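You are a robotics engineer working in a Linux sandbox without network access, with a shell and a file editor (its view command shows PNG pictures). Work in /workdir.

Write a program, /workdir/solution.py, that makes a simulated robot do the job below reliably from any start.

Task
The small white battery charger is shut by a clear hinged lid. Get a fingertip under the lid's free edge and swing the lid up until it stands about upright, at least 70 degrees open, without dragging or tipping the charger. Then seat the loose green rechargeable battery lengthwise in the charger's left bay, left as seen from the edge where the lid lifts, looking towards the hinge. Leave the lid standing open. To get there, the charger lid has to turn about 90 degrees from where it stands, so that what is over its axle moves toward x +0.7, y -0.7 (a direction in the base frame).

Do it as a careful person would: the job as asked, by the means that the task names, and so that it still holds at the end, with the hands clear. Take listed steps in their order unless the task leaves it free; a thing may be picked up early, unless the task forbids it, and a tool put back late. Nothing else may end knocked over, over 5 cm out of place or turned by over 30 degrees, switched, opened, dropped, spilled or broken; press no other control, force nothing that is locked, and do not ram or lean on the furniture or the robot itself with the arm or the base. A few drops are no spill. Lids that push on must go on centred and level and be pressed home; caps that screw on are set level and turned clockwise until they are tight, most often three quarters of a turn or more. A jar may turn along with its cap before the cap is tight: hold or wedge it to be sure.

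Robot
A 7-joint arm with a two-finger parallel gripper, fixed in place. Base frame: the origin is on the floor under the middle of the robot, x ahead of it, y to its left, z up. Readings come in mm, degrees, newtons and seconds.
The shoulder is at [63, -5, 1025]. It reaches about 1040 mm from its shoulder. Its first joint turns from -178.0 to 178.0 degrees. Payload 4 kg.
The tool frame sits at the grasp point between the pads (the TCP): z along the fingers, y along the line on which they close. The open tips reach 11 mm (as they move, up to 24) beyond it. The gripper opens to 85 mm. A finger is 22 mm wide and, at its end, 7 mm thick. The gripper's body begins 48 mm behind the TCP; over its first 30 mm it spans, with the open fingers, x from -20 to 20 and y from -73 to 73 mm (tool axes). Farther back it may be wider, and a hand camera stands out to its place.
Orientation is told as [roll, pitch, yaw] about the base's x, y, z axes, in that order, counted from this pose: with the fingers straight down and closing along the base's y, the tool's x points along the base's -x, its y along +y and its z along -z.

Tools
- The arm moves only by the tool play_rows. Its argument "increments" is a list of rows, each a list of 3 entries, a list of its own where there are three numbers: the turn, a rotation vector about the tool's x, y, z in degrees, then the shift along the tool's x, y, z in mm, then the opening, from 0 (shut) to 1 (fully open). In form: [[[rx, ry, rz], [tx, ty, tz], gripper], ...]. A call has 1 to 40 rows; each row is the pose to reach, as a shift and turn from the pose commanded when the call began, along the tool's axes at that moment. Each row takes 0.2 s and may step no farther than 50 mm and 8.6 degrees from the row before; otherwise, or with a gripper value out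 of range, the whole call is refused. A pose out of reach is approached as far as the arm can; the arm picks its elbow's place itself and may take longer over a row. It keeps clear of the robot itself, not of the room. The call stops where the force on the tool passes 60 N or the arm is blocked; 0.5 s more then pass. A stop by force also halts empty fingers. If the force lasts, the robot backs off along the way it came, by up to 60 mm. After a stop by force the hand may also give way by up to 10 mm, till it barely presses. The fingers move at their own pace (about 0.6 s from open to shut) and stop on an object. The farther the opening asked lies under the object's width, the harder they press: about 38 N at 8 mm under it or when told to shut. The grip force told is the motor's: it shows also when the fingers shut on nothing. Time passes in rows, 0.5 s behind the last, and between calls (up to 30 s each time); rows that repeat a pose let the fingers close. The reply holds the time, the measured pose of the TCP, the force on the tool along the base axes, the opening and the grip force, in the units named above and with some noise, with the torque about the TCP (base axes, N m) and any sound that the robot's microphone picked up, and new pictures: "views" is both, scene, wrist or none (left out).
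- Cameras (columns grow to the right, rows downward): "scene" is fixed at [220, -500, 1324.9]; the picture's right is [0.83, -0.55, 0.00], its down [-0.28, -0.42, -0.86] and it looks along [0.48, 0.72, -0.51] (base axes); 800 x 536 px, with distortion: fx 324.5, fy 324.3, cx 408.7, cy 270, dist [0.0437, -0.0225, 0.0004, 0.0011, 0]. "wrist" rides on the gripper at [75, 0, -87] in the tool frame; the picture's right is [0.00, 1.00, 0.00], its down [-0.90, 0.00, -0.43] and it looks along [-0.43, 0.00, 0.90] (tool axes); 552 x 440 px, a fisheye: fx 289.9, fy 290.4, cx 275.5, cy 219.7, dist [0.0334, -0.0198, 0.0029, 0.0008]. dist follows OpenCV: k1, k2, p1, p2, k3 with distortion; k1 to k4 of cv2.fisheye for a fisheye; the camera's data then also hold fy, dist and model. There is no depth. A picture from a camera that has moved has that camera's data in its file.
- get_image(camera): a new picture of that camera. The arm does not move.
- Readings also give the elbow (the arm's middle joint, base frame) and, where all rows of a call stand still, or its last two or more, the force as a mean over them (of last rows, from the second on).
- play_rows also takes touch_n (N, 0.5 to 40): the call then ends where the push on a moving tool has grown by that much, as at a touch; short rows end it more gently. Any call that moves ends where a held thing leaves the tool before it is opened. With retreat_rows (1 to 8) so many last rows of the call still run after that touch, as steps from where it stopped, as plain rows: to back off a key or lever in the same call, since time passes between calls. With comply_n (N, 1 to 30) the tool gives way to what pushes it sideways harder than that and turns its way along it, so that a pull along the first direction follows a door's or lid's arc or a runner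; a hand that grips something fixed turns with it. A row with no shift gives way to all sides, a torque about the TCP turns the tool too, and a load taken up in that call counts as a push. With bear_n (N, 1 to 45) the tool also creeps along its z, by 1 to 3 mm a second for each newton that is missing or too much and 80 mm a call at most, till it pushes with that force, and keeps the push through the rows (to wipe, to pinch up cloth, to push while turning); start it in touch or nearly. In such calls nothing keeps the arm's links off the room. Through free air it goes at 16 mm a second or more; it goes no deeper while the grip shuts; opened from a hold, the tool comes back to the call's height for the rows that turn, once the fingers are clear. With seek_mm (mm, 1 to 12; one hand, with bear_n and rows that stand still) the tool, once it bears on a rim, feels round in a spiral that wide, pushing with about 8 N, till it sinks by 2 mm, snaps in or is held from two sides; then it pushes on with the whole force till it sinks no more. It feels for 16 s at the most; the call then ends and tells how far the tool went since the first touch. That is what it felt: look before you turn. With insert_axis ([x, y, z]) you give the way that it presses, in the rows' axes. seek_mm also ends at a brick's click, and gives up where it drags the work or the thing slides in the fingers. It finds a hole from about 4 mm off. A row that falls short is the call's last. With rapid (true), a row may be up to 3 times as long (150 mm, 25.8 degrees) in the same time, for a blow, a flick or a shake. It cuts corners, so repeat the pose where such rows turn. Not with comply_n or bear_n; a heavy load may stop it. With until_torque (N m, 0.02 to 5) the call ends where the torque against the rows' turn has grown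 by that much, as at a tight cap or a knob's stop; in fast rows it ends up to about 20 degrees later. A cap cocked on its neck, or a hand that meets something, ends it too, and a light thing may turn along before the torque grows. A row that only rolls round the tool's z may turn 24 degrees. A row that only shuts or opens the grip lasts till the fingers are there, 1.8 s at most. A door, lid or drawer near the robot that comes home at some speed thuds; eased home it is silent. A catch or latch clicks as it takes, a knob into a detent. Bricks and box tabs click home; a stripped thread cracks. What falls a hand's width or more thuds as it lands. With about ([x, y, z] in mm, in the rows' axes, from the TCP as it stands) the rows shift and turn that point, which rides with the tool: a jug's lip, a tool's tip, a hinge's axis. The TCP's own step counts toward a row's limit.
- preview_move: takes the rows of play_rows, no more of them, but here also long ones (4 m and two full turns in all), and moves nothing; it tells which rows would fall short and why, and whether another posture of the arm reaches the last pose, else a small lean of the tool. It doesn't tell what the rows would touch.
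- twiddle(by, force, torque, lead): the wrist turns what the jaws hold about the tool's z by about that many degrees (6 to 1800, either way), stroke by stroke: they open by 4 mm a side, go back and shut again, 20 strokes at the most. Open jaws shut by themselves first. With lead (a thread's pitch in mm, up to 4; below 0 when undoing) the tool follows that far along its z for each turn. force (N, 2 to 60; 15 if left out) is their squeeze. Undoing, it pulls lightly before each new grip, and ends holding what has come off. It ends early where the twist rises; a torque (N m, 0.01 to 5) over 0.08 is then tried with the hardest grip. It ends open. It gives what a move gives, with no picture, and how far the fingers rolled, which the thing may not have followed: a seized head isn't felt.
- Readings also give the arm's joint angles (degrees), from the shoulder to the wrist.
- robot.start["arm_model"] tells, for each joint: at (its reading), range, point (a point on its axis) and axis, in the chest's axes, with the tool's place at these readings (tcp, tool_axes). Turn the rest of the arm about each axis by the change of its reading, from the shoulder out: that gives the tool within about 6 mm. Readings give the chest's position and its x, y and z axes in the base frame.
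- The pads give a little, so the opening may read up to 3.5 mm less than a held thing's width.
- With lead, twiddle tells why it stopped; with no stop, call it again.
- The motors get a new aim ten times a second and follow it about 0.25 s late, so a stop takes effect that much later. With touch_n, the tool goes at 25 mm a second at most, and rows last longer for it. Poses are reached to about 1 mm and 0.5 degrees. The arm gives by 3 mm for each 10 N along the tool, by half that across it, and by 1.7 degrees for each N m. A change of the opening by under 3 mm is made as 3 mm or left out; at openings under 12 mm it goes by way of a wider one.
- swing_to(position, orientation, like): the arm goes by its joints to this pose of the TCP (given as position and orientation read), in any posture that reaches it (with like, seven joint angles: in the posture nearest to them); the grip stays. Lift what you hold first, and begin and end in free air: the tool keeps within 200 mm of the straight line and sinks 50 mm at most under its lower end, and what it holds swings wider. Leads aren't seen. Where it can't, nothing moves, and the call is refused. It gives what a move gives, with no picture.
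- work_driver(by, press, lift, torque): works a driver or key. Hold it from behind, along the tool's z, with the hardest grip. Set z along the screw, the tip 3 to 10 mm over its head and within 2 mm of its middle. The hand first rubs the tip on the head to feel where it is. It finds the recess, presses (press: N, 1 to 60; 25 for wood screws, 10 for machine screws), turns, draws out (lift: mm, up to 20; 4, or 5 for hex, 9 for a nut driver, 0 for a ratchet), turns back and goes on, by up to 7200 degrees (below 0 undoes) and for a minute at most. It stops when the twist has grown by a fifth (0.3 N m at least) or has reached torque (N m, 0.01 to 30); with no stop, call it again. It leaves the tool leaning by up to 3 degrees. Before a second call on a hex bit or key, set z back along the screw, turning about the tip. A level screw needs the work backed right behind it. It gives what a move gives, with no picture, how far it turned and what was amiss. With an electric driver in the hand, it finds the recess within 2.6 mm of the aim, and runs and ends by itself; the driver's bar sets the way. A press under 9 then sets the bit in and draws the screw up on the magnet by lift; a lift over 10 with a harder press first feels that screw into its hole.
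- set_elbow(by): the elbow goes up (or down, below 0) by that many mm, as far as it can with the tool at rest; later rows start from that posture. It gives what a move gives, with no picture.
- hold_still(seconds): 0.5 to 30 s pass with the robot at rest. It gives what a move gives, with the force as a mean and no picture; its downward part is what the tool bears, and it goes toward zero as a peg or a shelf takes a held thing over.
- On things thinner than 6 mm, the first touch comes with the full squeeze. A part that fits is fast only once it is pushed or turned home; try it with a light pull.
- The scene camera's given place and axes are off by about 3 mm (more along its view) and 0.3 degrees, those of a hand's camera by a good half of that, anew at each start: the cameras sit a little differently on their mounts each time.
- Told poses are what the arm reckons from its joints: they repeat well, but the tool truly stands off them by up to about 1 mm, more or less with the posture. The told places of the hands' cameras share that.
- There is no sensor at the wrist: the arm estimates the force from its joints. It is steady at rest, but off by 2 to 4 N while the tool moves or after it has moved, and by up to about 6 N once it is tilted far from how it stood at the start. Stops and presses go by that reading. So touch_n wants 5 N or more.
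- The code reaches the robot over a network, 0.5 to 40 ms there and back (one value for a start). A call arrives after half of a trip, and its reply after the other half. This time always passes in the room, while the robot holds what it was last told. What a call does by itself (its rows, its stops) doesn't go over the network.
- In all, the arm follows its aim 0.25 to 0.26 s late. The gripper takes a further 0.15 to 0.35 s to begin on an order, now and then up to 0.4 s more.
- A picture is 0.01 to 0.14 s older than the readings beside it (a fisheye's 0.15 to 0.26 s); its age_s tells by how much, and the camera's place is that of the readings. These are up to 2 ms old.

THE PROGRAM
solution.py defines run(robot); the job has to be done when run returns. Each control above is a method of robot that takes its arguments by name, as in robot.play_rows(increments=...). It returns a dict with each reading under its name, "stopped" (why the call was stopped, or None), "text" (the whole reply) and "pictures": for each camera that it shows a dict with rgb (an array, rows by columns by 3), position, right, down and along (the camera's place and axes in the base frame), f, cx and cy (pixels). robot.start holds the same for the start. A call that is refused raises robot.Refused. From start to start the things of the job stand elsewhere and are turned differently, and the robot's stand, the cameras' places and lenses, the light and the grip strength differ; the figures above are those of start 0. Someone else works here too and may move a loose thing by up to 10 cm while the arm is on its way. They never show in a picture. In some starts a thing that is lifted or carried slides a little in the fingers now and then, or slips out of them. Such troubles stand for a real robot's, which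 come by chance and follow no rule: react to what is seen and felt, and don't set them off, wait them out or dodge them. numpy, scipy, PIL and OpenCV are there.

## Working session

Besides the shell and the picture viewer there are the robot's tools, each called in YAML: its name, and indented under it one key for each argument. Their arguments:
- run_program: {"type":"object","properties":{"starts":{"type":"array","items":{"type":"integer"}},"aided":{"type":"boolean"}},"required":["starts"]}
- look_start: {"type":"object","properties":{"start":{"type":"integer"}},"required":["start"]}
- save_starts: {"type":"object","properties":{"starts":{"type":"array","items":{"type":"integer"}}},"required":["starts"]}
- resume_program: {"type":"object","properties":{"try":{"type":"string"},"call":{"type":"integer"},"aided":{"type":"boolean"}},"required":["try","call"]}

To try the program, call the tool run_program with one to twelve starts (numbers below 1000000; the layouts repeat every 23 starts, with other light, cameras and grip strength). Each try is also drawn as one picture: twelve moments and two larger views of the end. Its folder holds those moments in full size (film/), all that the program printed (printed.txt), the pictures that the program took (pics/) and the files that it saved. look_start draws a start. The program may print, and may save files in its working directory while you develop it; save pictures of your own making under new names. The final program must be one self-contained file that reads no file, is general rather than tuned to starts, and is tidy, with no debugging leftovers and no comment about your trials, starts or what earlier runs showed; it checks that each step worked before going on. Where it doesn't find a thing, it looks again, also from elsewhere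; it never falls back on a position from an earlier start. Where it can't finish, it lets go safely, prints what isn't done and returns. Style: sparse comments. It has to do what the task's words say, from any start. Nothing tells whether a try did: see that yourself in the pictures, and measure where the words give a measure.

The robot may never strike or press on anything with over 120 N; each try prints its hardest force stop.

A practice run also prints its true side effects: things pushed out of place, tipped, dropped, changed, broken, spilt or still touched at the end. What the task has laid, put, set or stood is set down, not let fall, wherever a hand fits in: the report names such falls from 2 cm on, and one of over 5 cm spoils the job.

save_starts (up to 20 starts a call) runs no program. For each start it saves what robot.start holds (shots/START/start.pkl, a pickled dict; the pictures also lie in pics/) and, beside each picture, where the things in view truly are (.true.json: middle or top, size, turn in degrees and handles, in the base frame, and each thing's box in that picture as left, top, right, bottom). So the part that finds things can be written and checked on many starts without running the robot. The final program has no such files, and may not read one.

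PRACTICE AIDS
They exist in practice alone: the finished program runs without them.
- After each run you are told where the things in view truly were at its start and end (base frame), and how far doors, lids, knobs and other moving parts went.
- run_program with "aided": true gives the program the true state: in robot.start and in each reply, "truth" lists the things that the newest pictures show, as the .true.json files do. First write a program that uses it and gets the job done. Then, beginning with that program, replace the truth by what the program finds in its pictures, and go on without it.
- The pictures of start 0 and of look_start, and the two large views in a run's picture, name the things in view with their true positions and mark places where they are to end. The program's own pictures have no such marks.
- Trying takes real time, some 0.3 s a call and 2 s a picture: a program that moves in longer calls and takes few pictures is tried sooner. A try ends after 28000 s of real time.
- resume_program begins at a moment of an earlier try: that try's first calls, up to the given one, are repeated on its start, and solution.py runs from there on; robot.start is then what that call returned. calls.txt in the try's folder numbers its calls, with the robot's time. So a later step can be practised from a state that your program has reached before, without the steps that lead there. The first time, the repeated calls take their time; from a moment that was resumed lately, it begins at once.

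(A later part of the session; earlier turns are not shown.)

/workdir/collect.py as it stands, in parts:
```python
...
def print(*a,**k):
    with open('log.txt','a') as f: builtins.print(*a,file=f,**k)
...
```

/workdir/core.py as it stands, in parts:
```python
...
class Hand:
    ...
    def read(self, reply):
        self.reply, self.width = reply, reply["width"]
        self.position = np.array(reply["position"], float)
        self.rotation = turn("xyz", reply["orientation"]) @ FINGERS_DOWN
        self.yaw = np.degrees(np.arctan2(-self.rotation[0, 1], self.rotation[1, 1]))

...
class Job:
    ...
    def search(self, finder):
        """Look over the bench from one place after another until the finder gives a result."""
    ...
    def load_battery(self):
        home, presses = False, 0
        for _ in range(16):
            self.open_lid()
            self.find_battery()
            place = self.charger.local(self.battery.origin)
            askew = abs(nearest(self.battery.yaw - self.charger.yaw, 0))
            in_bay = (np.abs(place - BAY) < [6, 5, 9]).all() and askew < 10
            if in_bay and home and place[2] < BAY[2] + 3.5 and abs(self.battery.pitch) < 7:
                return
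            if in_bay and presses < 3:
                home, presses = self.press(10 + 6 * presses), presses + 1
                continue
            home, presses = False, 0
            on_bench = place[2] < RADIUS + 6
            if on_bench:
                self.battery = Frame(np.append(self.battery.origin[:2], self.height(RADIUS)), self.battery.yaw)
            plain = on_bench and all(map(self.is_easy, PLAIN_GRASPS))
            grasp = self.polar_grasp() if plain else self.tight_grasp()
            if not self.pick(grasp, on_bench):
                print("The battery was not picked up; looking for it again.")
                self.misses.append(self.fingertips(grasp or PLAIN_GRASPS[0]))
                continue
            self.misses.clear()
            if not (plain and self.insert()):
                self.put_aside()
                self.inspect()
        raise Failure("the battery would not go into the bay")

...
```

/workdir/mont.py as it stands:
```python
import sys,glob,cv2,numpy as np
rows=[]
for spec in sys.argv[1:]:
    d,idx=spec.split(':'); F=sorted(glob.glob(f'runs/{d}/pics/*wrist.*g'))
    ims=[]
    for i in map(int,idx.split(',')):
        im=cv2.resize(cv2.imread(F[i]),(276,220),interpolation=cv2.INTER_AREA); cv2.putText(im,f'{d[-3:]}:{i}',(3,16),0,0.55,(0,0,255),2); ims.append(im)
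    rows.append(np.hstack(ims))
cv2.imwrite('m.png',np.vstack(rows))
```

View /workdir/m2.png

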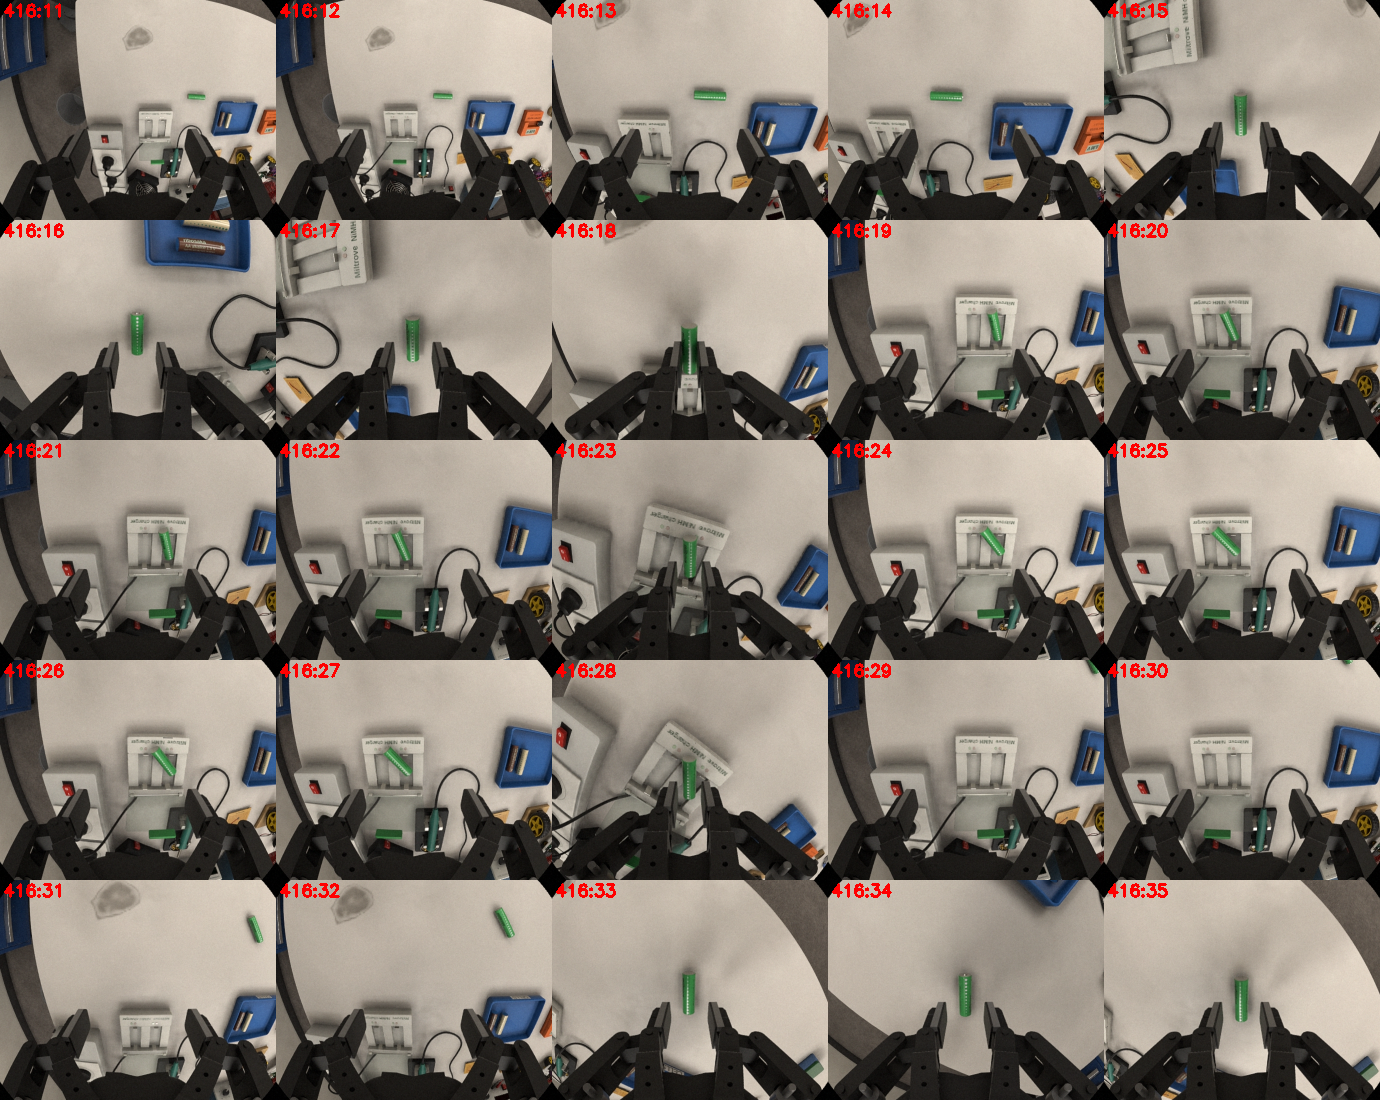

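View /workdir/m.png

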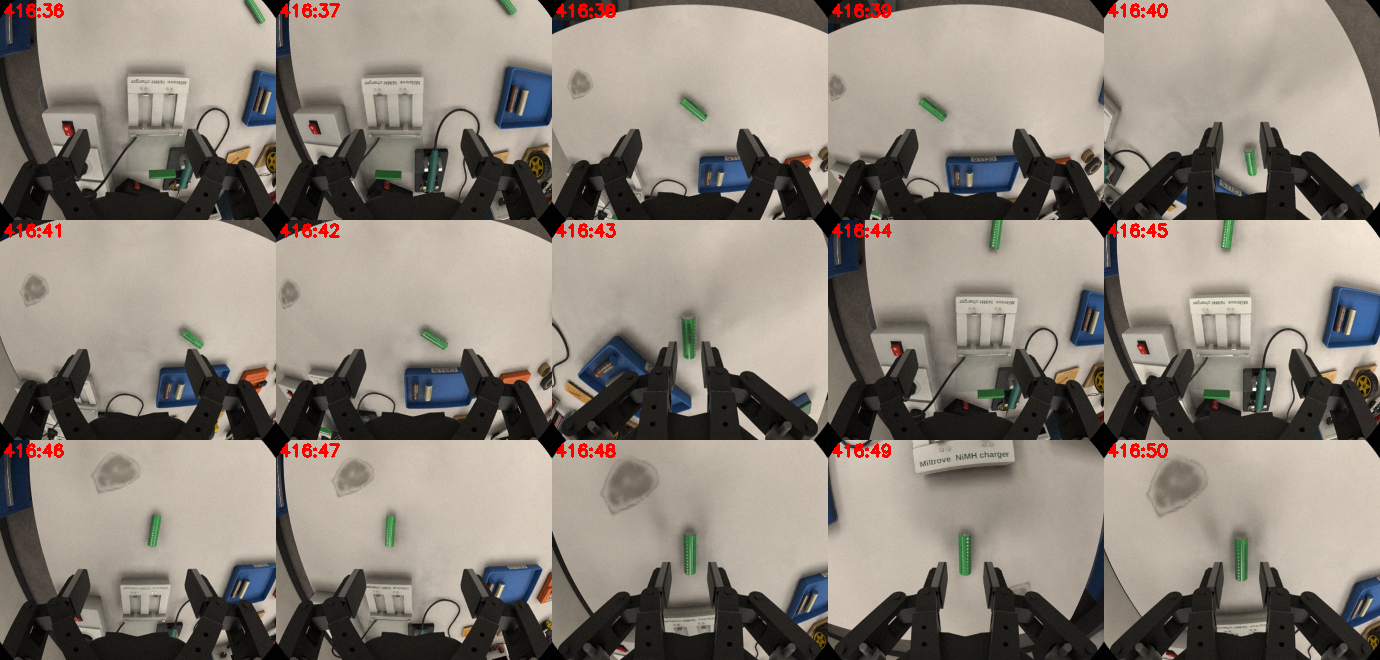

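```bash
cd /workdir && cat > t17.py <<'E'
import glob,re,numpy as np
def vec(s): return np.array(s.strip('[]').split(),float)
for d in sorted(glob.glob('runs/*/log.txt')):
    L=open(d).read().splitlines(); last=None; stale=None
    for l in L:
        m=re.search(r' bat (\[.*?\]) yaw',l)
        if 'left the tool' in l and ('carry' in l or 'travel' in l):
            last=(vec(re.search(r'\[.*?\]',l).group(0)),l.split()[1].split('.')[-1],re.search(r'row (\d+)',l).group(1),re.search(r' y(\S+)',l).group(1))
        elif m:
            if last is not None and m.group(1)!=stale:
                b=vec(m.group(1)); print(d[5:-8],last[1],last[2],last[0].round(),'->',b.round(),'dist',round(np.linalg.norm((b-last[0])[:2]))); last=None
            stale=m.group(1)
E
python3 t17.py
```

```text
012_start203 travel 11 [-75.  68.  58.] -> [-75.  76.   7.] dist 9
012_start204 move 4 [-299.  102.   57.] -> [-306.   93.    7.] dist 12
012_start208 travel 6 [-80.  17.  58.] -> [-91.  35.   7.] dist 21
013_start217 travel 20 [-125.   60.   56.] -> [-128.   64.    7.] dist 5
013_start217 travel 19 [-95.  24.  57.] -> [-96.  30.   7.] dist 5
016_start218 travel 6 [ 5. 18. 58.] -> [ 6. 17. 27.] dist 1
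016_start220 travel 8 [-104.   27.   57.] -> [-143.   38.    7.] dist 40
016_start220 travel 6 [-90.  18.  57.] -> [-92.  18.   7.] dist 2
016_start222 move 4 [ 6. -1. 63.] -> [ 6. -1. 27.] dist 1
016_start240 travel 6 [-130.   19.   74.] -> [-151.   14.    7.] dist 22
018_start304 _follow 6 [-86.  42.  57.] -> [-86.  58.   7.] dist 16
022_start321 travel 7 [-200.   40.   57.] -> [-216.   42.    7.] dist 17
022_start321 travel 14 [-90.  17.  57.] -> [-92.  26.   7.] dist 8
025_start15 move 4 [-101.  269.   60.] -> [-103.  273.    7.] dist 5
025_start15 travel 9 [-64.  84.  56.] -> [-78.  70.   7.] dist 20
025_start15 travel 27 [-127.   32.   60.] -> [-127.   54.    7.] dist 23
025_start15 travel 21 [-89.  19.  57.] -> [-88.  16.   7.] dist 3
025_start19 move 5 [-44.  86.  70.] -> [-129.   19.    7.] dist 108
025_start19 travel 10 [-123.   71.   57.] -> [-118.   64.    7.] dist 9
026_start19 travel 9 [-82. 168.  57.] -> [-78. 168.   7.] dist 5
026_start19 travel 12 [-134.  122.   56.] -> [-149.   94.    7.] dist 32
027_start0 travel 37 [-92.  17.  57.] -> [-96.  18.   7.] dist 4
027_start15 travel 22 [-104.   18.   57.] -> [-112.   21.    7.] dist 8
027_start15 travel 10 [-102.   20.   56.] -> [-102.   19.    7.] dist 1
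027_start3 travel 7 [-104.  196.   56.] -> [-79. 174.   7.] dist 33
027_start3 travel 39 [-128.   25.   60.] -> [-127.   36.    7.] dist 11
027_start3 move 4 [-90.  18.  67.] -> [-86.  13.   7.] dist 6
028_start217 travel 15 [-174.   37.   56.] -> [-180.   39.    7.] dist 7
028_start218 move 4 [-90.  18.  67.] -> [-90.  19.   7.] dist 2
028_start218 move 4 [-90.  20.  56.] -> [-77.   8.   7.] dist 17
028_start220 move 4 [-6. 13. 74.] -> [-16.   1.  28.] dist 16
028_start220 travel 8 [-130.   18.   73.] -> [-128.   20.    7.] dist 3
028_start220 travel 5 [ 3. 24. 67.] -> [-7. 18. 29.] dist 11
028_start220 move 4 [-6. 20. 78.] -> [ 8. 42. 27.] dist 26
028_start220 travel 4 [-90.  18.  56.] -> [-90.  17.   7.] dist 1
029_start217 travel 6 [-207.  128.   56.] -> [-205.  134.    7.] dist 7
029_start217 move 4 [-207.  135.   56.] -> [-207.  131.    7.] dist 4
029_start217 travel 18 [-151.   76.   56.] -> [-156.   77.    7.] dist 6
029_start218 travel 8 [-102.   54.   57.] -> [-107.   80.    7.] dist 27
029_start218 travel 8 [-90.  18.  56.] -> [-93.  99.   7.] dist 81
029_start218 travel 6 [-90.  17.  57.] -> [-94.  15.   7.] dist 5
029_start220 travel 5 [-165.   65.   57.] -> [-187.   93.    7.] dist 36
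029_start220 move 4 [-188.   92.   57.] -> [-202.   77.    7.] dist 19
029_start220 move 4 [-132.   17.   56.] -> [-132.   15.    7.] dist 3
```

```bash
cd /workdir && sed -i 's/        for _ in range(16):/        for _ in range(24):/' core.py && diff core.py core_v7.py; cp core.py core_v8.py && cp core.py solution.py && python3 - <<'E'
import ast,re
src=open('/workdir/solution.py').read(); t=ast.parse(src)
names=[n.name for n in ast.walk(t) if isinstance(n,(ast.FunctionDef,ast.ClassDef))]+[x.id for n in t.body if isinstance(n,ast.Assign) for tt in n.targets for x in ast.walk(tt) if isinstance(x,ast.Name)]+[a.asname or a.name for n in t.body if isinstance(n,(ast.Import,ast.ImportFrom)) for a in n.names]
print('unused:',[n for n in names if len(re.findall(r'\b'+n+r'\b',src))<2])
print([l.strip() for l in src.splitlines() if '#' in l])
E
```

```text
706c706
<         for _ in range(24):
---
>         for _ in range(16):
unused: ['run']
['HINGEWARD = -45.0  # heading in which the task says that the lid swings', "# The charger's frame: origin on the bench under its middle, x towards the hinge, y to the left.", 'BAY = np.array([5.0, 18.0, 21.0])  # middle of a seated battery', 'CLEAR = 125.0  # a TCP at this height keeps the open fingers over the raised lid', "CARRY, CROSS = 57.0, 62.0  # and at these a held battery over the bench, and over the bays' sprung contacts", "# The fingertip's way as (radius, angle) about the hinge: in under the tab, a pause, then up in one stroke.", 'SLEEVE, SLEEVE_RADIUS = 47.2, 6.6  # the part of the battery that shows green', "# The tool's frame.", 'HOOK = np.array([0.0, -42.6, 11.0])  # inner edge of one open fingertip', "BITE = 5.0  # how far the fingertips reach past the battery's axis", "# The twist against the battery, the shift towards the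 camera, and the fingers' gap before and after.", 'chain = np.array([*model["point"][1::2], model["tcp"]], float)  # shoulder, elbow, wrist, TCP', 'self.misses = []  # where the fingertips stood in grasps that failed', '# With the label covered, a tab still in its place tells that nothing has moved.', 'with contextlib.suppress(hand.robot.Refused):  # the search also gets there, in the present posture']
```

run_program:
  starts: [424,425,426,427,428,429,430,431,432,433,434,435]

```text
start 424: the program ran to its end; ended at 175 s after 83 calls; force stops 0; side effects: none; picture: runs/031_start424/film.png
truly, at the start (base frame, mm): charger lid middle [721.0, -91.0, 772.0], turned to -0.0 degrees (shut 0.0, open 105.0); rechargeable battery middle [681.0, 94.0, 747.0], turned 37.0 degrees; first charger bay top [734.0, -79.0, 754.0], turned -135.0 degrees; long socket rail switch middle [641.0, -203.0, 784.0], turned to 12.0 degrees (shut -12.0, open 12.0); charger plug middle [694.0, -256.0, 791.0], turned -135.0 degrees; charger cord middle [729.0, -210.0, 793.0]; fan plug middle [759.0, -321.0, 791.0], turned -135.0 degrees
truly, at the end (base frame, mm): charger lid middle [750.0, -121.0, 808.0], turned to 95.7 degrees (shut 0.0, open 105.0); rechargeable battery middle [735.0, -80.0, 761.0], turned -45.0 degrees; first charger bay top [735.0, -79.0, 754.0], turned -135.0 degrees; battery charger middle [718.0, -89.0, 754.0], turned -135.0 degrees; charger cord middle [729.0, -210.0, 793.0]; soldering iron middle [877.0, -155.0, 776.0], turned -45.0 degrees; long socket rail switch middle [641.0, -203.0, 784.0], turned to 12.0 degrees (shut -12.0, open 12.0); charger plug middle [694.0, -256.0, 791.0], turned -135.0 degrees; iron cord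 middle [890.0, -76.0, 748.0]; alkaline battery middle [849.0, 65.0, 751.0], turned -45.0 degrees; iron rest middle [878.0, -156.0, 761.0], turned -135.0 degrees; alkaline battery middle [873.0, 79.0, 751.0], turned -45.0 degrees; fan rotor middle [867.0, -275.0, 820.0], turned to -0.0 degrees (shut 0.0, open 360.0); fan switch middle [833.0, -248.0, 755.0], turned to -12.0 degrees (shut -12.0, open 12.0); fume fan middle [867.0, -278.0, 805.0], turned -170.0 degrees; blue battery tray middle [887.0, 103.0, 751.0], turned -135.0 degrees
truly, parts that move: charger lid turns from 0 (shut) to 105 (open) degrees: -0 at the start, -0 to 95.7 on the way, 95.7 at the end; long socket rail switch turns from -12 (shut) to 12 (open) degrees: 12 at the start, 12 to 12 on the way, 12 at the end; fan switch turns from -12 (shut) to 12 (open) degrees: -12 at the start, -12 to -12 on the way, -12 at the end; fan rotor turns from 0 (shut) to 360 (open) degrees: -0 at the start, -0 to -0 on the way, -0 at the end; sprung charger contact slides from 0 (shut) to 3 (open) mm: -0 at the start, -0 to 1.2 on the way, -0 at the end; test wheel turns from 0 (shut) to 360 (open) degrees: -0 at the start, -0 to -0 on the way, -0 at the end
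Done: the battery is seated and the lid stands 96 degrees open.

start 425: the program ran to its end; ended at 213 s after 111 calls; force stops 0; side effects: none; picture: runs/031_start425/film.png
truly, at the start (base frame, mm): charger lid middle [685.0, -56.0, 772.0], turned to -0.0 degrees (shut 0.0, open 105.0); rechargeable battery middle [694.0, 141.0, 747.0], turned -120.0 degrees; first charger bay top [699.0, -44.0, 754.0], turned -135.0 degrees; long socket rail switch middle [606.0, -167.0, 784.0], turned to 12.0 degrees (shut -12.0, open 12.0); charger plug middle [659.0, -220.0, 791.0], turned -135.0 degrees; charger cord middle [694.0, -174.0, 793.0]; battery charger middle [682.0, -53.0, 754.0], turned -135.0 degrees; fan plug middle [724.0, -286.0, 791.0], turned -135.0 degrees; fan cord middle [774.0, -286.0, 811.0]; soldering iron middle [841.0, -120.0, 776.0], turned -45.0 degrees; fan rotor middle [831.0, -239.0, 820.0], turned to -0.0 degrees (shut 0.0, open 360.0); fan switch middle [798.0, -213.0, 755.0], turned to -12.0 degrees (shut -12.0, open 12.0); fume fan middle [832.0, -243.0, 805.0], turned -170.0 degrees; iron rest middle [843.0, -121.0, 761.0], turned -135.0 degrees; station plug middle [789.0, -351.0, 791.0], turned -135.0 degrees; iron cord middle [854.0, -41.0, 748.0]
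truly, at the end (base frame, mm): charger lid middle [715.0, -86.0, 808.0], turned to 95.8 degrees (shut 0.0, open 105.0); rechargeable battery middle [699.0, -44.0, 761.0], turned -45.0 degrees; first charger bay top [699.0, -44.0, 754.0], turned -135.0 degrees; battery charger middle [683.0, -54.0, 754.0], turned -135.0 degrees; charger cord middle [694.0, -175.0, 793.0]; soldering iron middle [841.0, -120.0, 776.0], turned -45.0 degrees; long socket rail switch middle [606.0, -167.0, 784.0], turned to 12.0 degrees (shut -12.0, open 12.0); charger plug middle [659.0, -220.0, 791.0], turned -135.0 degrees; iron cord middle [854.0, -41.0, 748.0]; alkaline battery middle [814.0, 100.0, 751.0], turned -45.0 degrees; iron rest middle [843.0, -121.0, 761.0], turned -135.0 degrees; alkaline battery middle [837.0, 115.0, 751.0], turned -45.0 degrees; fan rotor middle [831.0, -239.0, 820.0], turned to -0.0 degrees (shut 0.0, open 360.0); fan switch middle [798.0, -213.0, 755.0], turned to -12.0 degrees (shut -12.0, open 12.0); fume fan middle [832.0, -243.0, 805.0], turned -170.0 degrees; blue battery tray middle [852.0, 138.0, 751.0], turned -135.0 degrees
truly, parts that move: charger lid turns from 0 (shut) to 105 (open) degrees: -0 at the start, -0 to 95.9 on the way, 95.8 at the end; long socket rail switch turns from -12 (shut) to 12 (open) degrees: 12 at the start, 12 to 12 on the way, 12 at the end; fan rotor turns from 0 (shut) to 360 (open) degrees: -0 at the start, -0 to -0 on the way, -0 at the end; fan switch turns from -12 (shut) to 12 (open) degrees: -12 at the start, -12 to -12 on the way, -12 at the end; sprung charger contact slides from 0 (shut) to 3 (open) mm: -0 at the start, -0 to 0.2 on the way, -0 at the end; test wheel turns from 0 (shut) to 360 (open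) degrees: -0 at the start, -0 to -0 on the way, -0 at the end; tester plunger slides from 0 (shut) to 8 (open) mm: -0 at the start, -0 to -0 on the way, -0 at the end
The battery was not picked up; looking for it again.
Done: the battery is seated and the lid stands 96 degrees open.

start 426: the program ran to its end; ended at 149 s after 81 calls; force stops 0; side effects: none; picture: runs/031_start426/film.png
truly, at the start (base frame, mm): charger lid middle [685.0, -127.0, 772.0], turned to -0.0 degrees (shut 0.0, open 105.0); rechargeable battery middle [577.0, 103.0, 747.0], turned -33.0 degrees; first charger bay top [699.0, -114.0, 754.0], turned -135.0 degrees
truly, at the end (base frame, mm): charger lid middle [715.0, -156.0, 808.0], turned to 96.5 degrees (shut 0.0, open 105.0); rechargeable battery middle [699.0, -115.0, 761.0], turned -45.0 degrees; first charger bay top [699.0, -114.0, 754.0], turned -135.0 degrees; battery charger middle [683.0, -124.0, 754.0], turned -135.0 degrees; charger cord middle [694.0, -245.0, 793.0]; soldering iron middle [841.0, -190.0, 776.0], turned -45.0 degrees; long socket rail switch middle [606.0, -238.0, 784.0], turned to 12.0 degrees (shut -12.0, open 12.0); charger plug middle [659.0, -291.0, 791.0], turned -135.0 degrees; iron cord middle [854.0, -112.0, 748.0]; alkaline battery middle [814.0, 29.0, 751.0], turned -45.0 degrees; iron rest middle [843.0, -192.0, 761.0], turned -135.0 degrees; alkaline battery middle [837.0, 44.0, 751.0], turned -45.0 degrees; fan rotor middle [831.0, -310.0, 820.0], turned to -0.0 degrees (shut 0.0, open 360.0); fan switch middle [798.0, -283.0, 755.0], turned to -12.0 degrees (shut -12.0, open 12.0); fume fan middle [832.0, -314.0, 805.0], turned -170.0 degrees; blue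 battery tray middle [852.0, 67.0, 751.0], turned -135.0 degrees
truly, parts that move: charger lid turns from 0 (shut) to 105 (open) degrees: -0 at the start, -0 to 96.5 on the way, 96.5 at the end; long socket rail switch turns from -12 (shut) to 12 (open) degrees: 12 at the start, 12 to 12 on the way, 12 at the end; fan switch turns from -12 (shut) to 12 (open) degrees: -12 at the start, -12 to -12 on the way, -12 at the end; fan rotor turns from 0 (shut) to 360 (open) degrees: -0 at the start, -0 to -0 on the way, -0 at the end; test wheel turns from 0 (shut) to 360 (open) degrees: -0 at the start, -0 to -0 on the way, -0 at the end; sprung charger contact slides from 0 (shut) to 3 (open) mm: -0 at the start, -0 to 1.2 on the way, -0 at the end
Done: the battery is seated and the lid stands 96 degrees open.

start 427: the program ran to its end; ended at 168 s after 92 calls; force stops 0; side effects: none; picture: runs/031_start427/film.png
truly, at the start (base frame, mm): charger lid middle [650.0, -91.0, 772.0], turned to -0.0 degrees (shut 0.0, open 105.0); rechargeable battery middle [558.0, 159.0, 747.0], turned -104.0 degrees; first charger bay top [663.0, -79.0, 754.0], turned -135.0 degrees
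truly, at the end (base frame, mm): charger lid middle [680.0, -121.0, 808.0], turned to 97.0 degrees (shut 0.0, open 105.0); rechargeable battery middle [664.0, -80.0, 761.0], turned -45.0 degrees; first charger bay top [664.0, -79.0, 754.0], turned -135.0 degrees; sprung charger contact middle [620.0, -87.0, 760.0], slid to -0.0 (shut 0.0, open 3.0); battery charger middle [647.0, -89.0, 754.0], turned -135.0 degrees; charger cord middle [658.0, -210.0, 793.0]; soldering iron middle [806.0, -155.0, 776.0], turned -45.0 degrees; long socket rail switch middle [570.0, -203.0, 784.0], turned to 12.0 degrees (shut -12.0, open 12.0); charger plug middle [624.0, -256.0, 791.0], turned -135.0 degrees; iron cord middle [819.0, -76.0, 748.0]; alkaline battery middle [779.0, 65.0, 751.0], turned -45.0 degrees; iron rest middle [807.0, -156.0, 761.0], turned -135.0 degrees; alkaline battery middle [802.0, 79.0, 751.0], turned -45.0 degrees; fan rotor middle [796.0, -275.0, 820.0], turned to -0.0 degrees (shut 0.0, open 360.0); fan switch middle [763.0, -248.0, 755.0], turned to -12.0 degrees (shut -12.0, open 12.0); fume fan middle [796.0, -278.0, 805.0], turned -170.0 degrees
truly, parts that move: charger lid turns from 0 (shut) to 105 (open) degrees: -0 at the start, -0 to 97 on the way, 97 at the end; long socket rail switch turns from -12 (shut) to 12 (open) degrees: 12 at the start, 12 to 12 on the way, 12 at the end; fan switch turns from -12 (shut) to 12 (open) degrees: -12 at the start, -12 to -12 on the way, -12 at the end; fan rotor turns from 0 (shut) to 360 (open) degrees: -0 at the start, -0 to -0 on the way, -0 at the end; sprung charger contact slides from 0 (shut) to 3 (open) mm: -0 at the start, -0 to 1.2 on the way, -0 at the end; temperature dial turns from 0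 (shut) to 270 (open) degrees: 0 at the start, 0 to 0 on the way, 0 at the end; test wheel turns from 0 (shut) to 360 (open) degrees: -0 at the start, -0 to -0 on the way, -0 at the end
The battery was not picked up; looking for it again.
Done: the battery is seated and the lid stands 97 degrees open.

start 428: the program ran to its end; ended at 179 s after 92 calls; force stops 0; side effects: none; picture: runs/031_start428/film.png
truly, at the start (base frame, mm): charger lid middle [685.0, -56.0, 772.0], turned to -0.0 degrees (shut 0.0, open 105.0); rechargeable battery middle [612.0, 230.0, 747.0], turned -111.0 degrees; first charger bay top [699.0, -44.0, 754.0], turned -135.0 degrees; long socket rail switch middle [606.0, -167.0, 784.0], turned to 12.0 degrees (shut -12.0, open 12.0); charger plug middle [659.0, -220.0, 791.0], turned -135.0 degrees; charger cord middle [694.0, -174.0, 793.0]; fan plug middle [724.0, -286.0, 791.0], turned -135.0 degrees; fan cord middle [774.0, -286.0, 811.0]; battery charger middle [682.0, -53.0, 754.0], turned -135.0 degrees; station plug middle [789.0, -351.0, 791.0], turned -135.0 degrees; fan rotor middle [831.0, -239.0, 820.0], turned to -0.0 degrees (shut 0.0, open 360.0); fan switch middle [798.0, -213.0, 755.0], turned to -12.0 degrees (shut -12.0, open 12.0); fume fan middle [832.0, -243.0, 805.0], turned -170.0 degrees; soldering iron middle [841.0, -120.0, 776.0], turned -45.0 degrees; iron rest middle [843.0, -121.0, 761.0], turned -135.0 degrees
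truly, at the end (base frame, mm): charger lid middle [715.0, -86.0, 808.0], turned to 96.5 degrees (shut 0.0, open 105.0); rechargeable battery middle [700.0, -44.0, 761.0], turned -45.0 degrees; first charger bay top [699.0, -44.0, 754.0], turned -135.0 degrees; battery charger middle [683.0, -54.0, 754.0], turned -135.0 degrees; charger cord middle [694.0, -175.0, 793.0]; soldering iron middle [841.0, -120.0, 776.0], turned -45.0 degrees; long socket rail switch middle [606.0, -167.0, 784.0], turned to 12.0 degrees (shut -12.0, open 12.0); charger plug middle [659.0, -220.0, 791.0], turned -135.0 degrees; iron cord middle [854.0, -41.0, 748.0]; alkaline battery middle [814.0, 100.0, 751.0], turned -45.0 degrees; iron rest middle [843.0, -121.0, 761.0], turned -135.0 degrees; alkaline battery middle [837.0, 115.0, 751.0], turned -45.0 degrees; fan rotor middle [831.0, -239.0, 820.0], turned to -0.0 degrees (shut 0.0, open 360.0); fan switch middle [798.0, -213.0, 755.0], turned to -12.0 degrees (shut -12.0, open 12.0); fume fan middle [832.0, -243.0, 805.0], turned -170.0 degrees; blue battery tray middle [852.0, 138.0, 751.0], turned -135.0 degrees
truly, parts that move: charger lid turns from 0 (shut) to 105 (open) degrees: -0 at the start, -0 to 96.5 on the way, 96.5 at the end; long socket rail switch turns from -12 (shut) to 12 (open) degrees: 12 at the start, 12 to 12 on the way, 12 at the end; fan rotor turns from 0 (shut) to 360 (open) degrees: -0 at the start, -0 to -0 on the way, -0 at the end; fan switch turns from -12 (shut) to 12 (open) degrees: -12 at the start, -12 to -12 on the way, -12 at the end; sprung charger contact slides from 0 (shut) to 3 (open) mm: -0 at the start, -0 to 1.2 on the way, -0 at the end; test wheel turns from 0 (shut) to 360 (open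) degrees: -0 at the start, -0 to -0 on the way, -0 at the end; tester plunger slides from 0 (shut) to 8 (open) mm: -0 at the start, -0 to -0 on the way, -0 at the end
The battery was not picked up; looking for it again.
Done: the battery is seated and the lid stands 96 degrees open.

start 429: the program ran to its end; ended at 147 s after 80 calls; force stops 0; side effects: none; picture: runs/031_start429/film.png
truly, at the start (base frame, mm): charger lid middle [685.0, -127.0, 772.0], turned to -0.0 degrees (shut 0.0, open 105.0); rechargeable battery middle [689.0, 126.0, 747.0], turned 80.0 degrees; first charger bay top [699.0, -114.0, 754.0], turned -135.0 degrees
truly, at the end (base frame, mm): charger lid middle [716.0, -157.0, 808.0], turned to 97.3 degrees (shut 0.0, open 105.0); rechargeable battery middle [700.0, -115.0, 761.0], turned -45.0 degrees; first charger bay top [700.0, -115.0, 754.0], turned -135.0 degrees; battery charger middle [683.0, -124.0, 754.0], turned -135.0 degrees; charger cord middle [694.0, -246.0, 793.0]; soldering iron middle [841.0, -190.0, 776.0], turned -45.0 degrees; long socket rail switch middle [606.0, -238.0, 784.0], turned to 12.0 degrees (shut -12.0, open 12.0); charger plug middle [659.0, -291.0, 791.0], turned -135.0 degrees; iron cord middle [854.0, -112.0, 748.0]; alkaline battery middle [814.0, 29.0, 751.0], turned -45.0 degrees; iron rest middle [843.0, -192.0, 761.0], turned -135.0 degrees; alkaline battery middle [837.0, 44.0, 751.0], turned -45.0 degrees; fan rotor middle [831.0, -310.0, 820.0], turned to -0.0 degrees (shut 0.0, open 360.0); fan switch middle [798.0, -283.0, 755.0], turned to -12.0 degrees (shut -12.0, open 12.0); fume fan middle [832.0, -314.0, 805.0], turned -170.0 degrees; blue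 battery tray middle [852.0, 67.0, 751.0], turned -135.0 degrees
truly, parts that move: charger lid turns from 0 (shut) to 105 (open) degrees: -0 at the start, -0 to 97.3 on the way, 97.3 at the end; long socket rail switch turns from -12 (shut) to 12 (open) degrees: 12 at the start, 12 to 12 on the way, 12 at the end; fan switch turns from -12 (shut) to 12 (open) degrees: -12 at the start, -12 to -12 on the way, -12 at the end; fan rotor turns from 0 (shut) to 360 (open) degrees: -0 at the start, -0 to -0 on the way, -0 at the end; test wheel turns from 0 (shut) to 360 (open) degrees: -0 at the start, -0 to -0 on the way, -0 at the end; sprung charger contact slides from 0 (shut) to 3 (open) mm: -0 at the start, -0 to 1.2 on the way, -0 at the end; tester plunger slides from 0 (shut) to 8 (open) mm: -0 at the start, -0 to -0 on the way, -0 at the end
Done: the battery is seated and the lid stands 97 degrees open.

start 430: the program ran to its end; ended at 176 s after 91 calls; force stops 0; side effects: none; picture: runs/031_start430/film.png
truly, at the start (base frame, mm): charger lid middle [685.0, -56.0, 772.0], turned to -0.0 degrees (shut 0.0, open 105.0); rechargeable battery middle [616.0, 114.0, 747.0], turned -118.0 degrees; first charger bay top [699.0, -44.0, 754.0], turned -135.0 degrees; long socket rail switch middle [606.0, -167.0, 784.0], turned to 12.0 degrees (shut -12.0, open 12.0); charger plug middle [659.0, -220.0, 791.0], turned -135.0 degrees; charger cord middle [694.0, -174.0, 793.0]; battery charger middle [682.0, -53.0, 754.0], turned -135.0 degrees; fan plug middle [724.0, -286.0, 791.0], turned -135.0 degrees; fan cord middle [774.0, -286.0, 811.0]
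truly, at the end (base frame, mm): charger lid middle [715.0, -85.0, 808.0], turned to 96.7 degrees (shut 0.0, open 105.0); rechargeable battery middle [700.0, -44.0, 761.0], turned -45.0 degrees; first charger bay top [699.0, -44.0, 754.0], turned -135.0 degrees; battery charger middle [683.0, -53.0, 754.0], turned -135.0 degrees; charger cord middle [694.0, -174.0, 793.0]; soldering iron middle [841.0, -120.0, 776.0], turned -45.0 degrees; long socket rail switch middle [606.0, -167.0, 784.0], turned to 12.0 degrees (shut -12.0, open 12.0); charger plug middle [659.0, -220.0, 791.0], turned -135.0 degrees; iron cord middle [854.0, -41.0, 748.0]; alkaline battery middle [814.0, 100.0, 751.0], turned -45.0 degrees; iron rest middle [843.0, -121.0, 761.0], turned -135.0 degrees; alkaline battery middle [837.0, 115.0, 751.0], turned -45.0 degrees; fan rotor middle [831.0, -239.0, 820.0], turned to -0.0 degrees (shut 0.0, open 360.0); fan switch middle [798.0, -213.0, 755.0], turned to -12.0 degrees (shut -12.0, open 12.0); fume fan middle [832.0, -243.0, 805.0], turned -170.0 degrees; blue battery tray middle [852.0, 138.0, 751.0], turned -135.0 degrees
truly, parts that move: charger lid turns from 0 (shut) to 105 (open) degrees: -0 at the start, -0 to 96.7 on the way, 96.7 at the end; long socket rail switch turns from -12 (shut) to 12 (open) degrees: 12 at the start, 12 to 12 on the way, 12 at the end; fan rotor turns from 0 (shut) to 360 (open) degrees: -0 at the start, -0 to -0 on the way, -0 at the end; fan switch turns from -12 (shut) to 12 (open) degrees: -12 at the start, -12 to -12 on the way, -12 at the end; sprung charger contact slides from 0 (shut) to 3 (open) mm: -0 at the start, -0 to 1.2 on the way, -0 at the end; test wheel turns from 0 (shut) to 360 (open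) degrees: -0 at the start, -0 to -0 on the way, -0 at the end
The battery was not picked up; looking for it again.
Done: the battery is seated and the lid stands 97 degrees open.

start 431: the program ran to its end; ended at 149 s after 79 calls; force stops 0; side effects: none; picture: runs/031_start431/film.png
truly, at the start (base frame, mm): charger lid middle [650.0, -91.0, 772.0], turned to -0.0 degrees (shut 0.0, open 105.0); rechargeable battery middle [536.0, 154.0, 747.0], turned -161.0 degrees; first charger bay top [663.0, -79.0, 754.0], turned -135.0 degrees; alkaline battery middle [779.0, 65.0, 751.0], turned -45.0 degrees; alkaline battery middle [802.0, 79.0, 751.0], turned -45.0 degrees; blue battery tray middle [817.0, 103.0, 751.0], turned -135.0 degrees
truly, at the end (base frame, mm): charger lid middle [679.0, -121.0, 808.0], turned to 96.6 degrees (shut 0.0, open 105.0); rechargeable battery middle [664.0, -80.0, 761.0], turned -45.0 degrees; first charger bay top [664.0, -79.0, 754.0], turned -135.0 degrees; battery charger middle [647.0, -89.0, 754.0], turned -135.0 degrees; charger cord middle [658.0, -210.0, 793.0]; soldering iron middle [806.0, -155.0, 776.0], turned -45.0 degrees; long socket rail switch middle [570.0, -203.0, 784.0], turned to 12.0 degrees (shut -12.0, open 12.0); charger plug middle [624.0, -256.0, 791.0], turned -135.0 degrees; iron cord middle [819.0, -76.0, 748.0]; alkaline battery middle [779.0, 65.0, 751.0], turned -45.0 degrees; iron rest middle [807.0, -156.0, 761.0], turned -135.0 degrees; alkaline battery middle [802.0, 79.0, 751.0], turned -45.0 degrees; fan rotor middle [796.0, -275.0, 820.0], turned to -0.0 degrees (shut 0.0, open 360.0); fan switch middle [763.0, -248.0, 755.0], turned to -12.0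 degrees (shut -12.0, open 12.0); fume fan middle [796.0, -278.0, 805.0], turned -170.0 degrees; blue battery tray middle [817.0, 103.0, 751.0], turned -135.0 degrees
truly, parts that move: charger lid turns from 0 (shut) to 105 (open) degrees: -0 at the start, -0 to 96.6 on the way, 96.6 at the end; long socket rail switch turns from -12 (shut) to 12 (open) degrees: 12 at the start, 12 to 12 on the way, 12 at the end; fan rotor turns from 0 (shut) to 360 (open) degrees: -0 at the start, -0 to -0 on the way, -0 at the end; fan switch turns from -12 (shut) to 12 (open) degrees: -12 at the start, -12 to -12 on the way, -12 at the end; sprung charger contact slides from 0 (shut) to 3 (open) mm: -0 at the start, -0 to 1.2 on the way, -0 at the end; test wheel turns from 0 (shut) to 360 (open) degrees: -0 at the start, -0 to -0 on the way, -0 at the end
Done: the battery is seated and the lid stands 96 degrees open.

start 432: the program ran to its end; ended at 175 s after 83 calls; force stops 0; side effects: none; picture: runs/031_start432/film.png
truly, at the start (base frame, mm): charger lid middle [650.0, -162.0, 772.0], turned to -0.0 degrees (shut 0.0, open 105.0); rechargeable battery middle [532.0, 29.0, 747.0], turned 35.0 degrees; first charger bay top [663.0, -150.0, 754.0], turned -135.0 degrees; long socket rail switch middle [570.0, -273.0, 784.0], turned to 12.0 degrees (shut -12.0, open 12.0); charger plug middle [624.0, -327.0, 791.0], turned -135.0 degrees; charger cord middle [658.0, -280.0, 793.0]; battery charger middle [647.0, -159.0, 754.0], turned -135.0 degrees; fan plug middle [689.0, -392.0, 791.0], turned -135.0 degrees; fan cord middle [738.0, -392.0, 811.0]; fan rotor middle [796.0, -345.0, 820.0], turned to -0.0 degrees (shut 0.0, open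 360.0); soldering iron middle [806.0, -226.0, 776.0], turned -45.0 degrees; fan switch middle [763.0, -319.0, 755.0], turned to -12.0 degrees (shut -12.0, open 12.0); fume fan middle [796.0, -349.0, 805.0], turned -170.0 degrees; station plug middle [754.0, -457.0, 791.0], turned -135.0 degrees; iron rest middle [807.0, -227.0, 761.0], turned -135.0 degrees; iron cord middle [819.0, -147.0, 748.0]
truly, at the end (base frame, mm): charger lid middle [679.0, -191.0, 808.0], turned to 96.5 degrees (shut 0.0, open 105.0); rechargeable battery middle [664.0, -150.0, 761.0], turned -45.0 degrees; first charger bay top [664.0, -150.0, 754.0], turned -135.0 degrees; battery charger middle [647.0, -159.0, 754.0], turned -135.0 degrees; charger cord middle [658.0, -281.0, 793.0]; soldering iron middle [806.0, -226.0, 776.0], turned -45.0 degrees; long socket rail switch middle [570.0, -273.0, 784.0], turned to 12.0 degrees (shut -12.0, open 12.0); charger plug middle [624.0, -327.0, 791.0], turned -135.0 degrees; iron cord middle [819.0, -147.0, 748.0]; alkaline battery middle [779.0, -6.0, 751.0], turned -45.0 degrees; iron rest middle [807.0, -227.0, 761.0], turned -135.0 degrees; alkaline battery middle [802.0, 9.0, 751.0], turned -45.0 degrees; fan rotor middle [796.0, -345.0, 820.0], turned to -0.0 degrees (shut 0.0, open 360.0); fan switch middle [763.0, -319.0, 755.0], turned to -12.0 degrees (shut -12.0, open 12.0); fume fan middle [796.0, -349.0, 805.0], turned -170.0 degrees; blue battery tray middle [817.0, 32.0, 751.0], turned -135.0 degrees
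truly, parts that move: charger lid turns from 0 (shut) to 105 (open) degrees: -0 at the start, -0 to 96.5 on the way, 96.5 at the end; long socket rail switch turns from -12 (shut) to 12 (open) degrees: 12 at the start, 12 to 12 on the way, 12 at the end; fan rotor turns from 0 (shut) to 360 (open) degrees: -0 at the start, -0 to -0 on the way, -0 at the end; fan switch turns from -12 (shut) to 12 (open) degrees: -12 at the start, -12 to -12 on the way, -12 at the end; test wheel turns from 0 (shut) to 360 (open) degrees: -0 at the start, -0 to -0 on the way, -0 at the end; sprung charger contact slides from 0 (shut) to 3 (open) mm: -0 at the start, -0 to 1.2 on the way, -0 at the end
Done: the battery is seated and the lid stands 96 degrees open.

start 433: the program ran to its end; ended at 161 s after 79 calls; force stops 0; side effects: none; picture: runs/031_start433/film.png
truly, at the start (base frame, mm): charger lid middle [721.0, -91.0, 772.0], turned to -0.0 degrees (shut 0.0, open 105.0); rechargeable battery middle [761.0, 51.0, 747.0], turned -174.0 degrees; first charger bay top [734.0, -79.0, 754.0], turned -135.0 degrees
truly, at the end (base frame, mm): charger lid middle [750.0, -121.0, 808.0], turned to 97.1 degrees (shut 0.0, open 105.0); rechargeable battery middle [735.0, -79.0, 761.0], turned -45.0 degrees; first charger bay top [734.0, -79.0, 754.0], turned -135.0 degrees; battery charger middle [718.0, -88.0, 754.0], turned -135.0 degrees; charger cord middle [729.0, -210.0, 793.0]; soldering iron middle [877.0, -155.0, 776.0], turned -45.0 degrees; long socket rail switch middle [641.0, -203.0, 784.0], turned to 12.0 degrees (shut -12.0, open 12.0); charger plug middle [694.0, -256.0, 791.0], turned -135.0 degrees; iron cord middle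 [890.0, -76.0, 748.0]; alkaline battery middle [849.0, 65.0, 751.0], turned -45.0 degrees; iron rest middle [878.0, -156.0, 761.0], turned -135.0 degrees; alkaline battery middle [873.0, 79.0, 751.0], turned -45.0 degrees; fan rotor middle [867.0, -275.0, 820.0], turned to -0.0 degrees (shut 0.0, open 360.0); fan switch middle [833.0, -248.0, 755.0], turned to -12.0 degrees (shut -12.0, open 12.0); fume fan middle [867.0, -278.0, 805.0], turned -170.0 degrees; blue battery tray middle [887.0, 103.0, 751.0], turned -135.0 degrees
truly, parts that move: charger lid turns from 0 (shut) to 105 (open) degrees: -0 at the start, -0 to 97.1 on the way, 97.1 at the end; long socket rail switch turns from -12 (shut) to 12 (open) degrees: 12 at the start, 12 to 12 on the way, 12 at the end; fan rotor turns from 0 (shut) to 360 (open) degrees: -0 at the start, -0 to -0 on the way, -0 at the end; fan switch turns from -12 (shut) to 12 (open) degrees: -12 at the start, -12 to -12 on the way, -12 at the end; sprung charger contact slides from 0 (shut) to 3 (open) mm: -0 at the start, -0 to 1.2 on the way, -0 at the end; test wheel turns from 0 (shut) to 360 (open) degrees: -0 at the start, -0 to -0 on the way, -0 at the end
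Done: the battery is seated and the lid stands 98 degrees open.

start 434: the program ran to its end; ended at 159 s after 79 calls; force stops 0; side effects: none; picture: runs/031_start434/film.png
truly, at the start (base frame, mm): charger lid middle [721.0, -91.0, 772.0], turned to -0.0 degrees (shut 0.0, open 105.0); rechargeable battery middle [578.0, 194.0, 747.0], turned 90.0 degrees; first charger bay top [734.0, -79.0, 754.0], turned -135.0 degrees; long socket rail switch middle [641.0, -203.0, 784.0], turned to 12.0 degrees (shut -12.0, open 12.0); charger plug middle [694.0, -256.0, 791.0], turned -135.0 degrees; charger cord middle [729.0, -210.0, 793.0]; battery charger middle [718.0, -88.0, 754.0], turned -135.0 degrees; fan plug middle [759.0, -321.0, 791.0], turned -135.0 degrees; soldering iron middle [877.0, -155.0, 776.0], turned -45.0 degrees; fan cord middle [809.0, -321.0, 811.0]; fan switch middle [833.0, -248.0, 755.0], turned to -12.0 degrees (shut -12.0, open 12.0); fan rotor middle [867.0, -275.0, 820.0], turned to -0.0 degrees (shut 0.0, open 360.0); alkaline battery middle [849.0, 64.0, 751.0], turned -45.0 degrees; iron rest middle [878.0, -157.0, 761.0], turned -135.0 degrees; fume fan middle [867.0, -278.0, 805.0], turned -170.0 degrees; iron cord middle [890.0, -77.0, 748.0]
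truly, at the end (base frame, mm): charger lid middle [751.0, -121.0, 808.0], turned to 96.5 degrees (shut 0.0, open 105.0); rechargeable battery middle [735.0, -80.0, 761.0], turned -45.0 degrees; first charger bay top [735.0, -80.0, 754.0], turned -135.0 degrees; battery charger middle [719.0, -89.0, 754.0], turned -135.0 degrees; charger cord middle [729.0, -210.0, 793.0]; soldering iron middle [877.0, -155.0, 776.0], turned -45.0 degrees; long socket rail switch middle [641.0, -203.0, 784.0], turned to 12.0 degrees (shut -12.0, open 12.0); charger plug middle [694.0, -256.0, 791.0], turned -135.0 degrees; iron cord middle [890.0, -77.0, 748.0]; alkaline battery middle [849.0, 64.0, 751.0], turned -45.0 degrees; iron rest middle [878.0, -157.0, 761.0], turned -135.0 degrees; alkaline battery middle [873.0, 79.0, 751.0], turned -45.0 degrees; fan rotor middle [867.0, -275.0, 820.0], turned to -0.0 degrees (shut 0.0, open 360.0); fan switch middle [833.0, -248.0, 755.0], turned to -12.0 degrees (shut -12.0, open 12.0); fume fan middle [867.0, -278.0, 805.0], turned -170.0 degrees; blue battery tray middle [887.0, 103.0, 751.0], turned -135.0 degrees
truly, parts that move: charger lid turns from 0 (shut) to 105 (open) degrees: -0 at the start, -0 to 96.5 on the way, 96.5 at the end; long socket rail switch turns from -12 (shut) to 12 (open) degrees: 12 at the start, 12 to 12 on the way, 12 at the end; fan switch turns from -12 (shut) to 12 (open) degrees: -12 at the start, -12 to -12 on the way, -12 at the end; fan rotor turns from 0 (shut) to 360 (open) degrees: -0 at the start, -0 to -0 on the way, -0 at the end; sprung charger contact slides from 0 (shut) to 3 (open) mm: -0 at the start, -0 to 1.2 on the way, -0 at the end
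Done: the battery is seated and the lid stands 97 degrees open.

start 435: the program ran to its end; ended at 160 s after 89 calls; force stops 0; side effects: none; picture: runs/031_start435/film.png
truly, at the start (base frame, mm): charger lid middle [685.0, -127.0, 772.0], turned to -0.0 degrees (shut 0.0, open 105.0); rechargeable battery middle [651.0, -18.0, 747.0], turned 156.0 degrees; first charger bay top [699.0, -114.0, 754.0], turned -135.0 degrees
truly, at the end (base frame, mm): charger lid middle [715.0, -156.0, 808.0], turned to 97.0 degrees (shut 0.0, open 105.0); rechargeable battery middle [699.0, -115.0, 761.0], turned -45.0 degrees; first charger bay top [699.0, -115.0, 754.0], turned -135.0 degrees; battery charger middle [683.0, -124.0, 754.0], turned -135.0 degrees; charger cord middle [694.0, -245.0, 793.0]; soldering iron middle [841.0, -190.0, 776.0], turned -45.0 degrees; long socket rail switch middle [606.0, -238.0, 784.0], turned to 12.0 degrees (shut -12.0, open 12.0); charger plug middle [659.0, -291.0, 791.0], turned -135.0 degrees; iron cord middle [854.0, -112.0, 748.0]; alkaline battery middle [814.0, 29.0, 751.0], turned -45.0 degrees; iron rest middle [843.0, -192.0, 761.0], turned -135.0 degrees; alkaline battery middle [837.0, 44.0, 751.0], turned -45.0 degrees; fan rotor middle [831.0, -310.0, 820.0], turned to -0.0 degrees (shut 0.0, open 360.0); fan switch middle [798.0, -283.0, 755.0], turned to -12.0 degrees (shut -12.0, open 12.0); blue battery tray middle [852.0, 67.0, 751.0], turned -135.0 degrees; fume fan middle [832.0, -314.0, 805.0], turned -170.0 degrees
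truly, parts that move: charger lid turns from 0 (shut) to 105 (open) degrees: -0 at the start, -0 to 97 on the way, 97 at the end; long socket rail switch turns from -12 (shut) to 12 (open) degrees: 12 at the start, 12 to 12 on the way, 12 at the end; fan switch turns from -12 (shut) to 12 (open) degrees: -12 at the start, -12 to -12 on the way, -12 at the end; fan rotor turns from 0 (shut) to 360 (open) degrees: -0 at the start, -0 to -0 on the way, -0 at the end; test wheel turns from 0 (shut) to 360 (open) degrees: -0 at the start, -0 to -0 on the way, -0 at the end; sprung charger contact slides from 0 (shut) to 3 (open) mm: -0 at the start, -0 to 1.1 on the way, -0 at the end
The battery was not picked up; looking for it again.
Done: the battery is seated and the lid stands 97 degrees open.
```

```bash
cd /workdir && python3 mont.py 031_start425:13,14,15,16,17 031_start427:13,14,15,16,17 031_start428:13,14,15,16,17 031_start430:13,14,15,16,17 031_start435:13,14,15,16,17 && cp m.png m2.png && ls runs/031_start425/pics/*wrist.png | wc -l && python3 mont.py 031_start425:18,19,20,21,22 031_start425:23,24,25,26,27 031_start425:28,29,30,31,-1
```

```text
32
```

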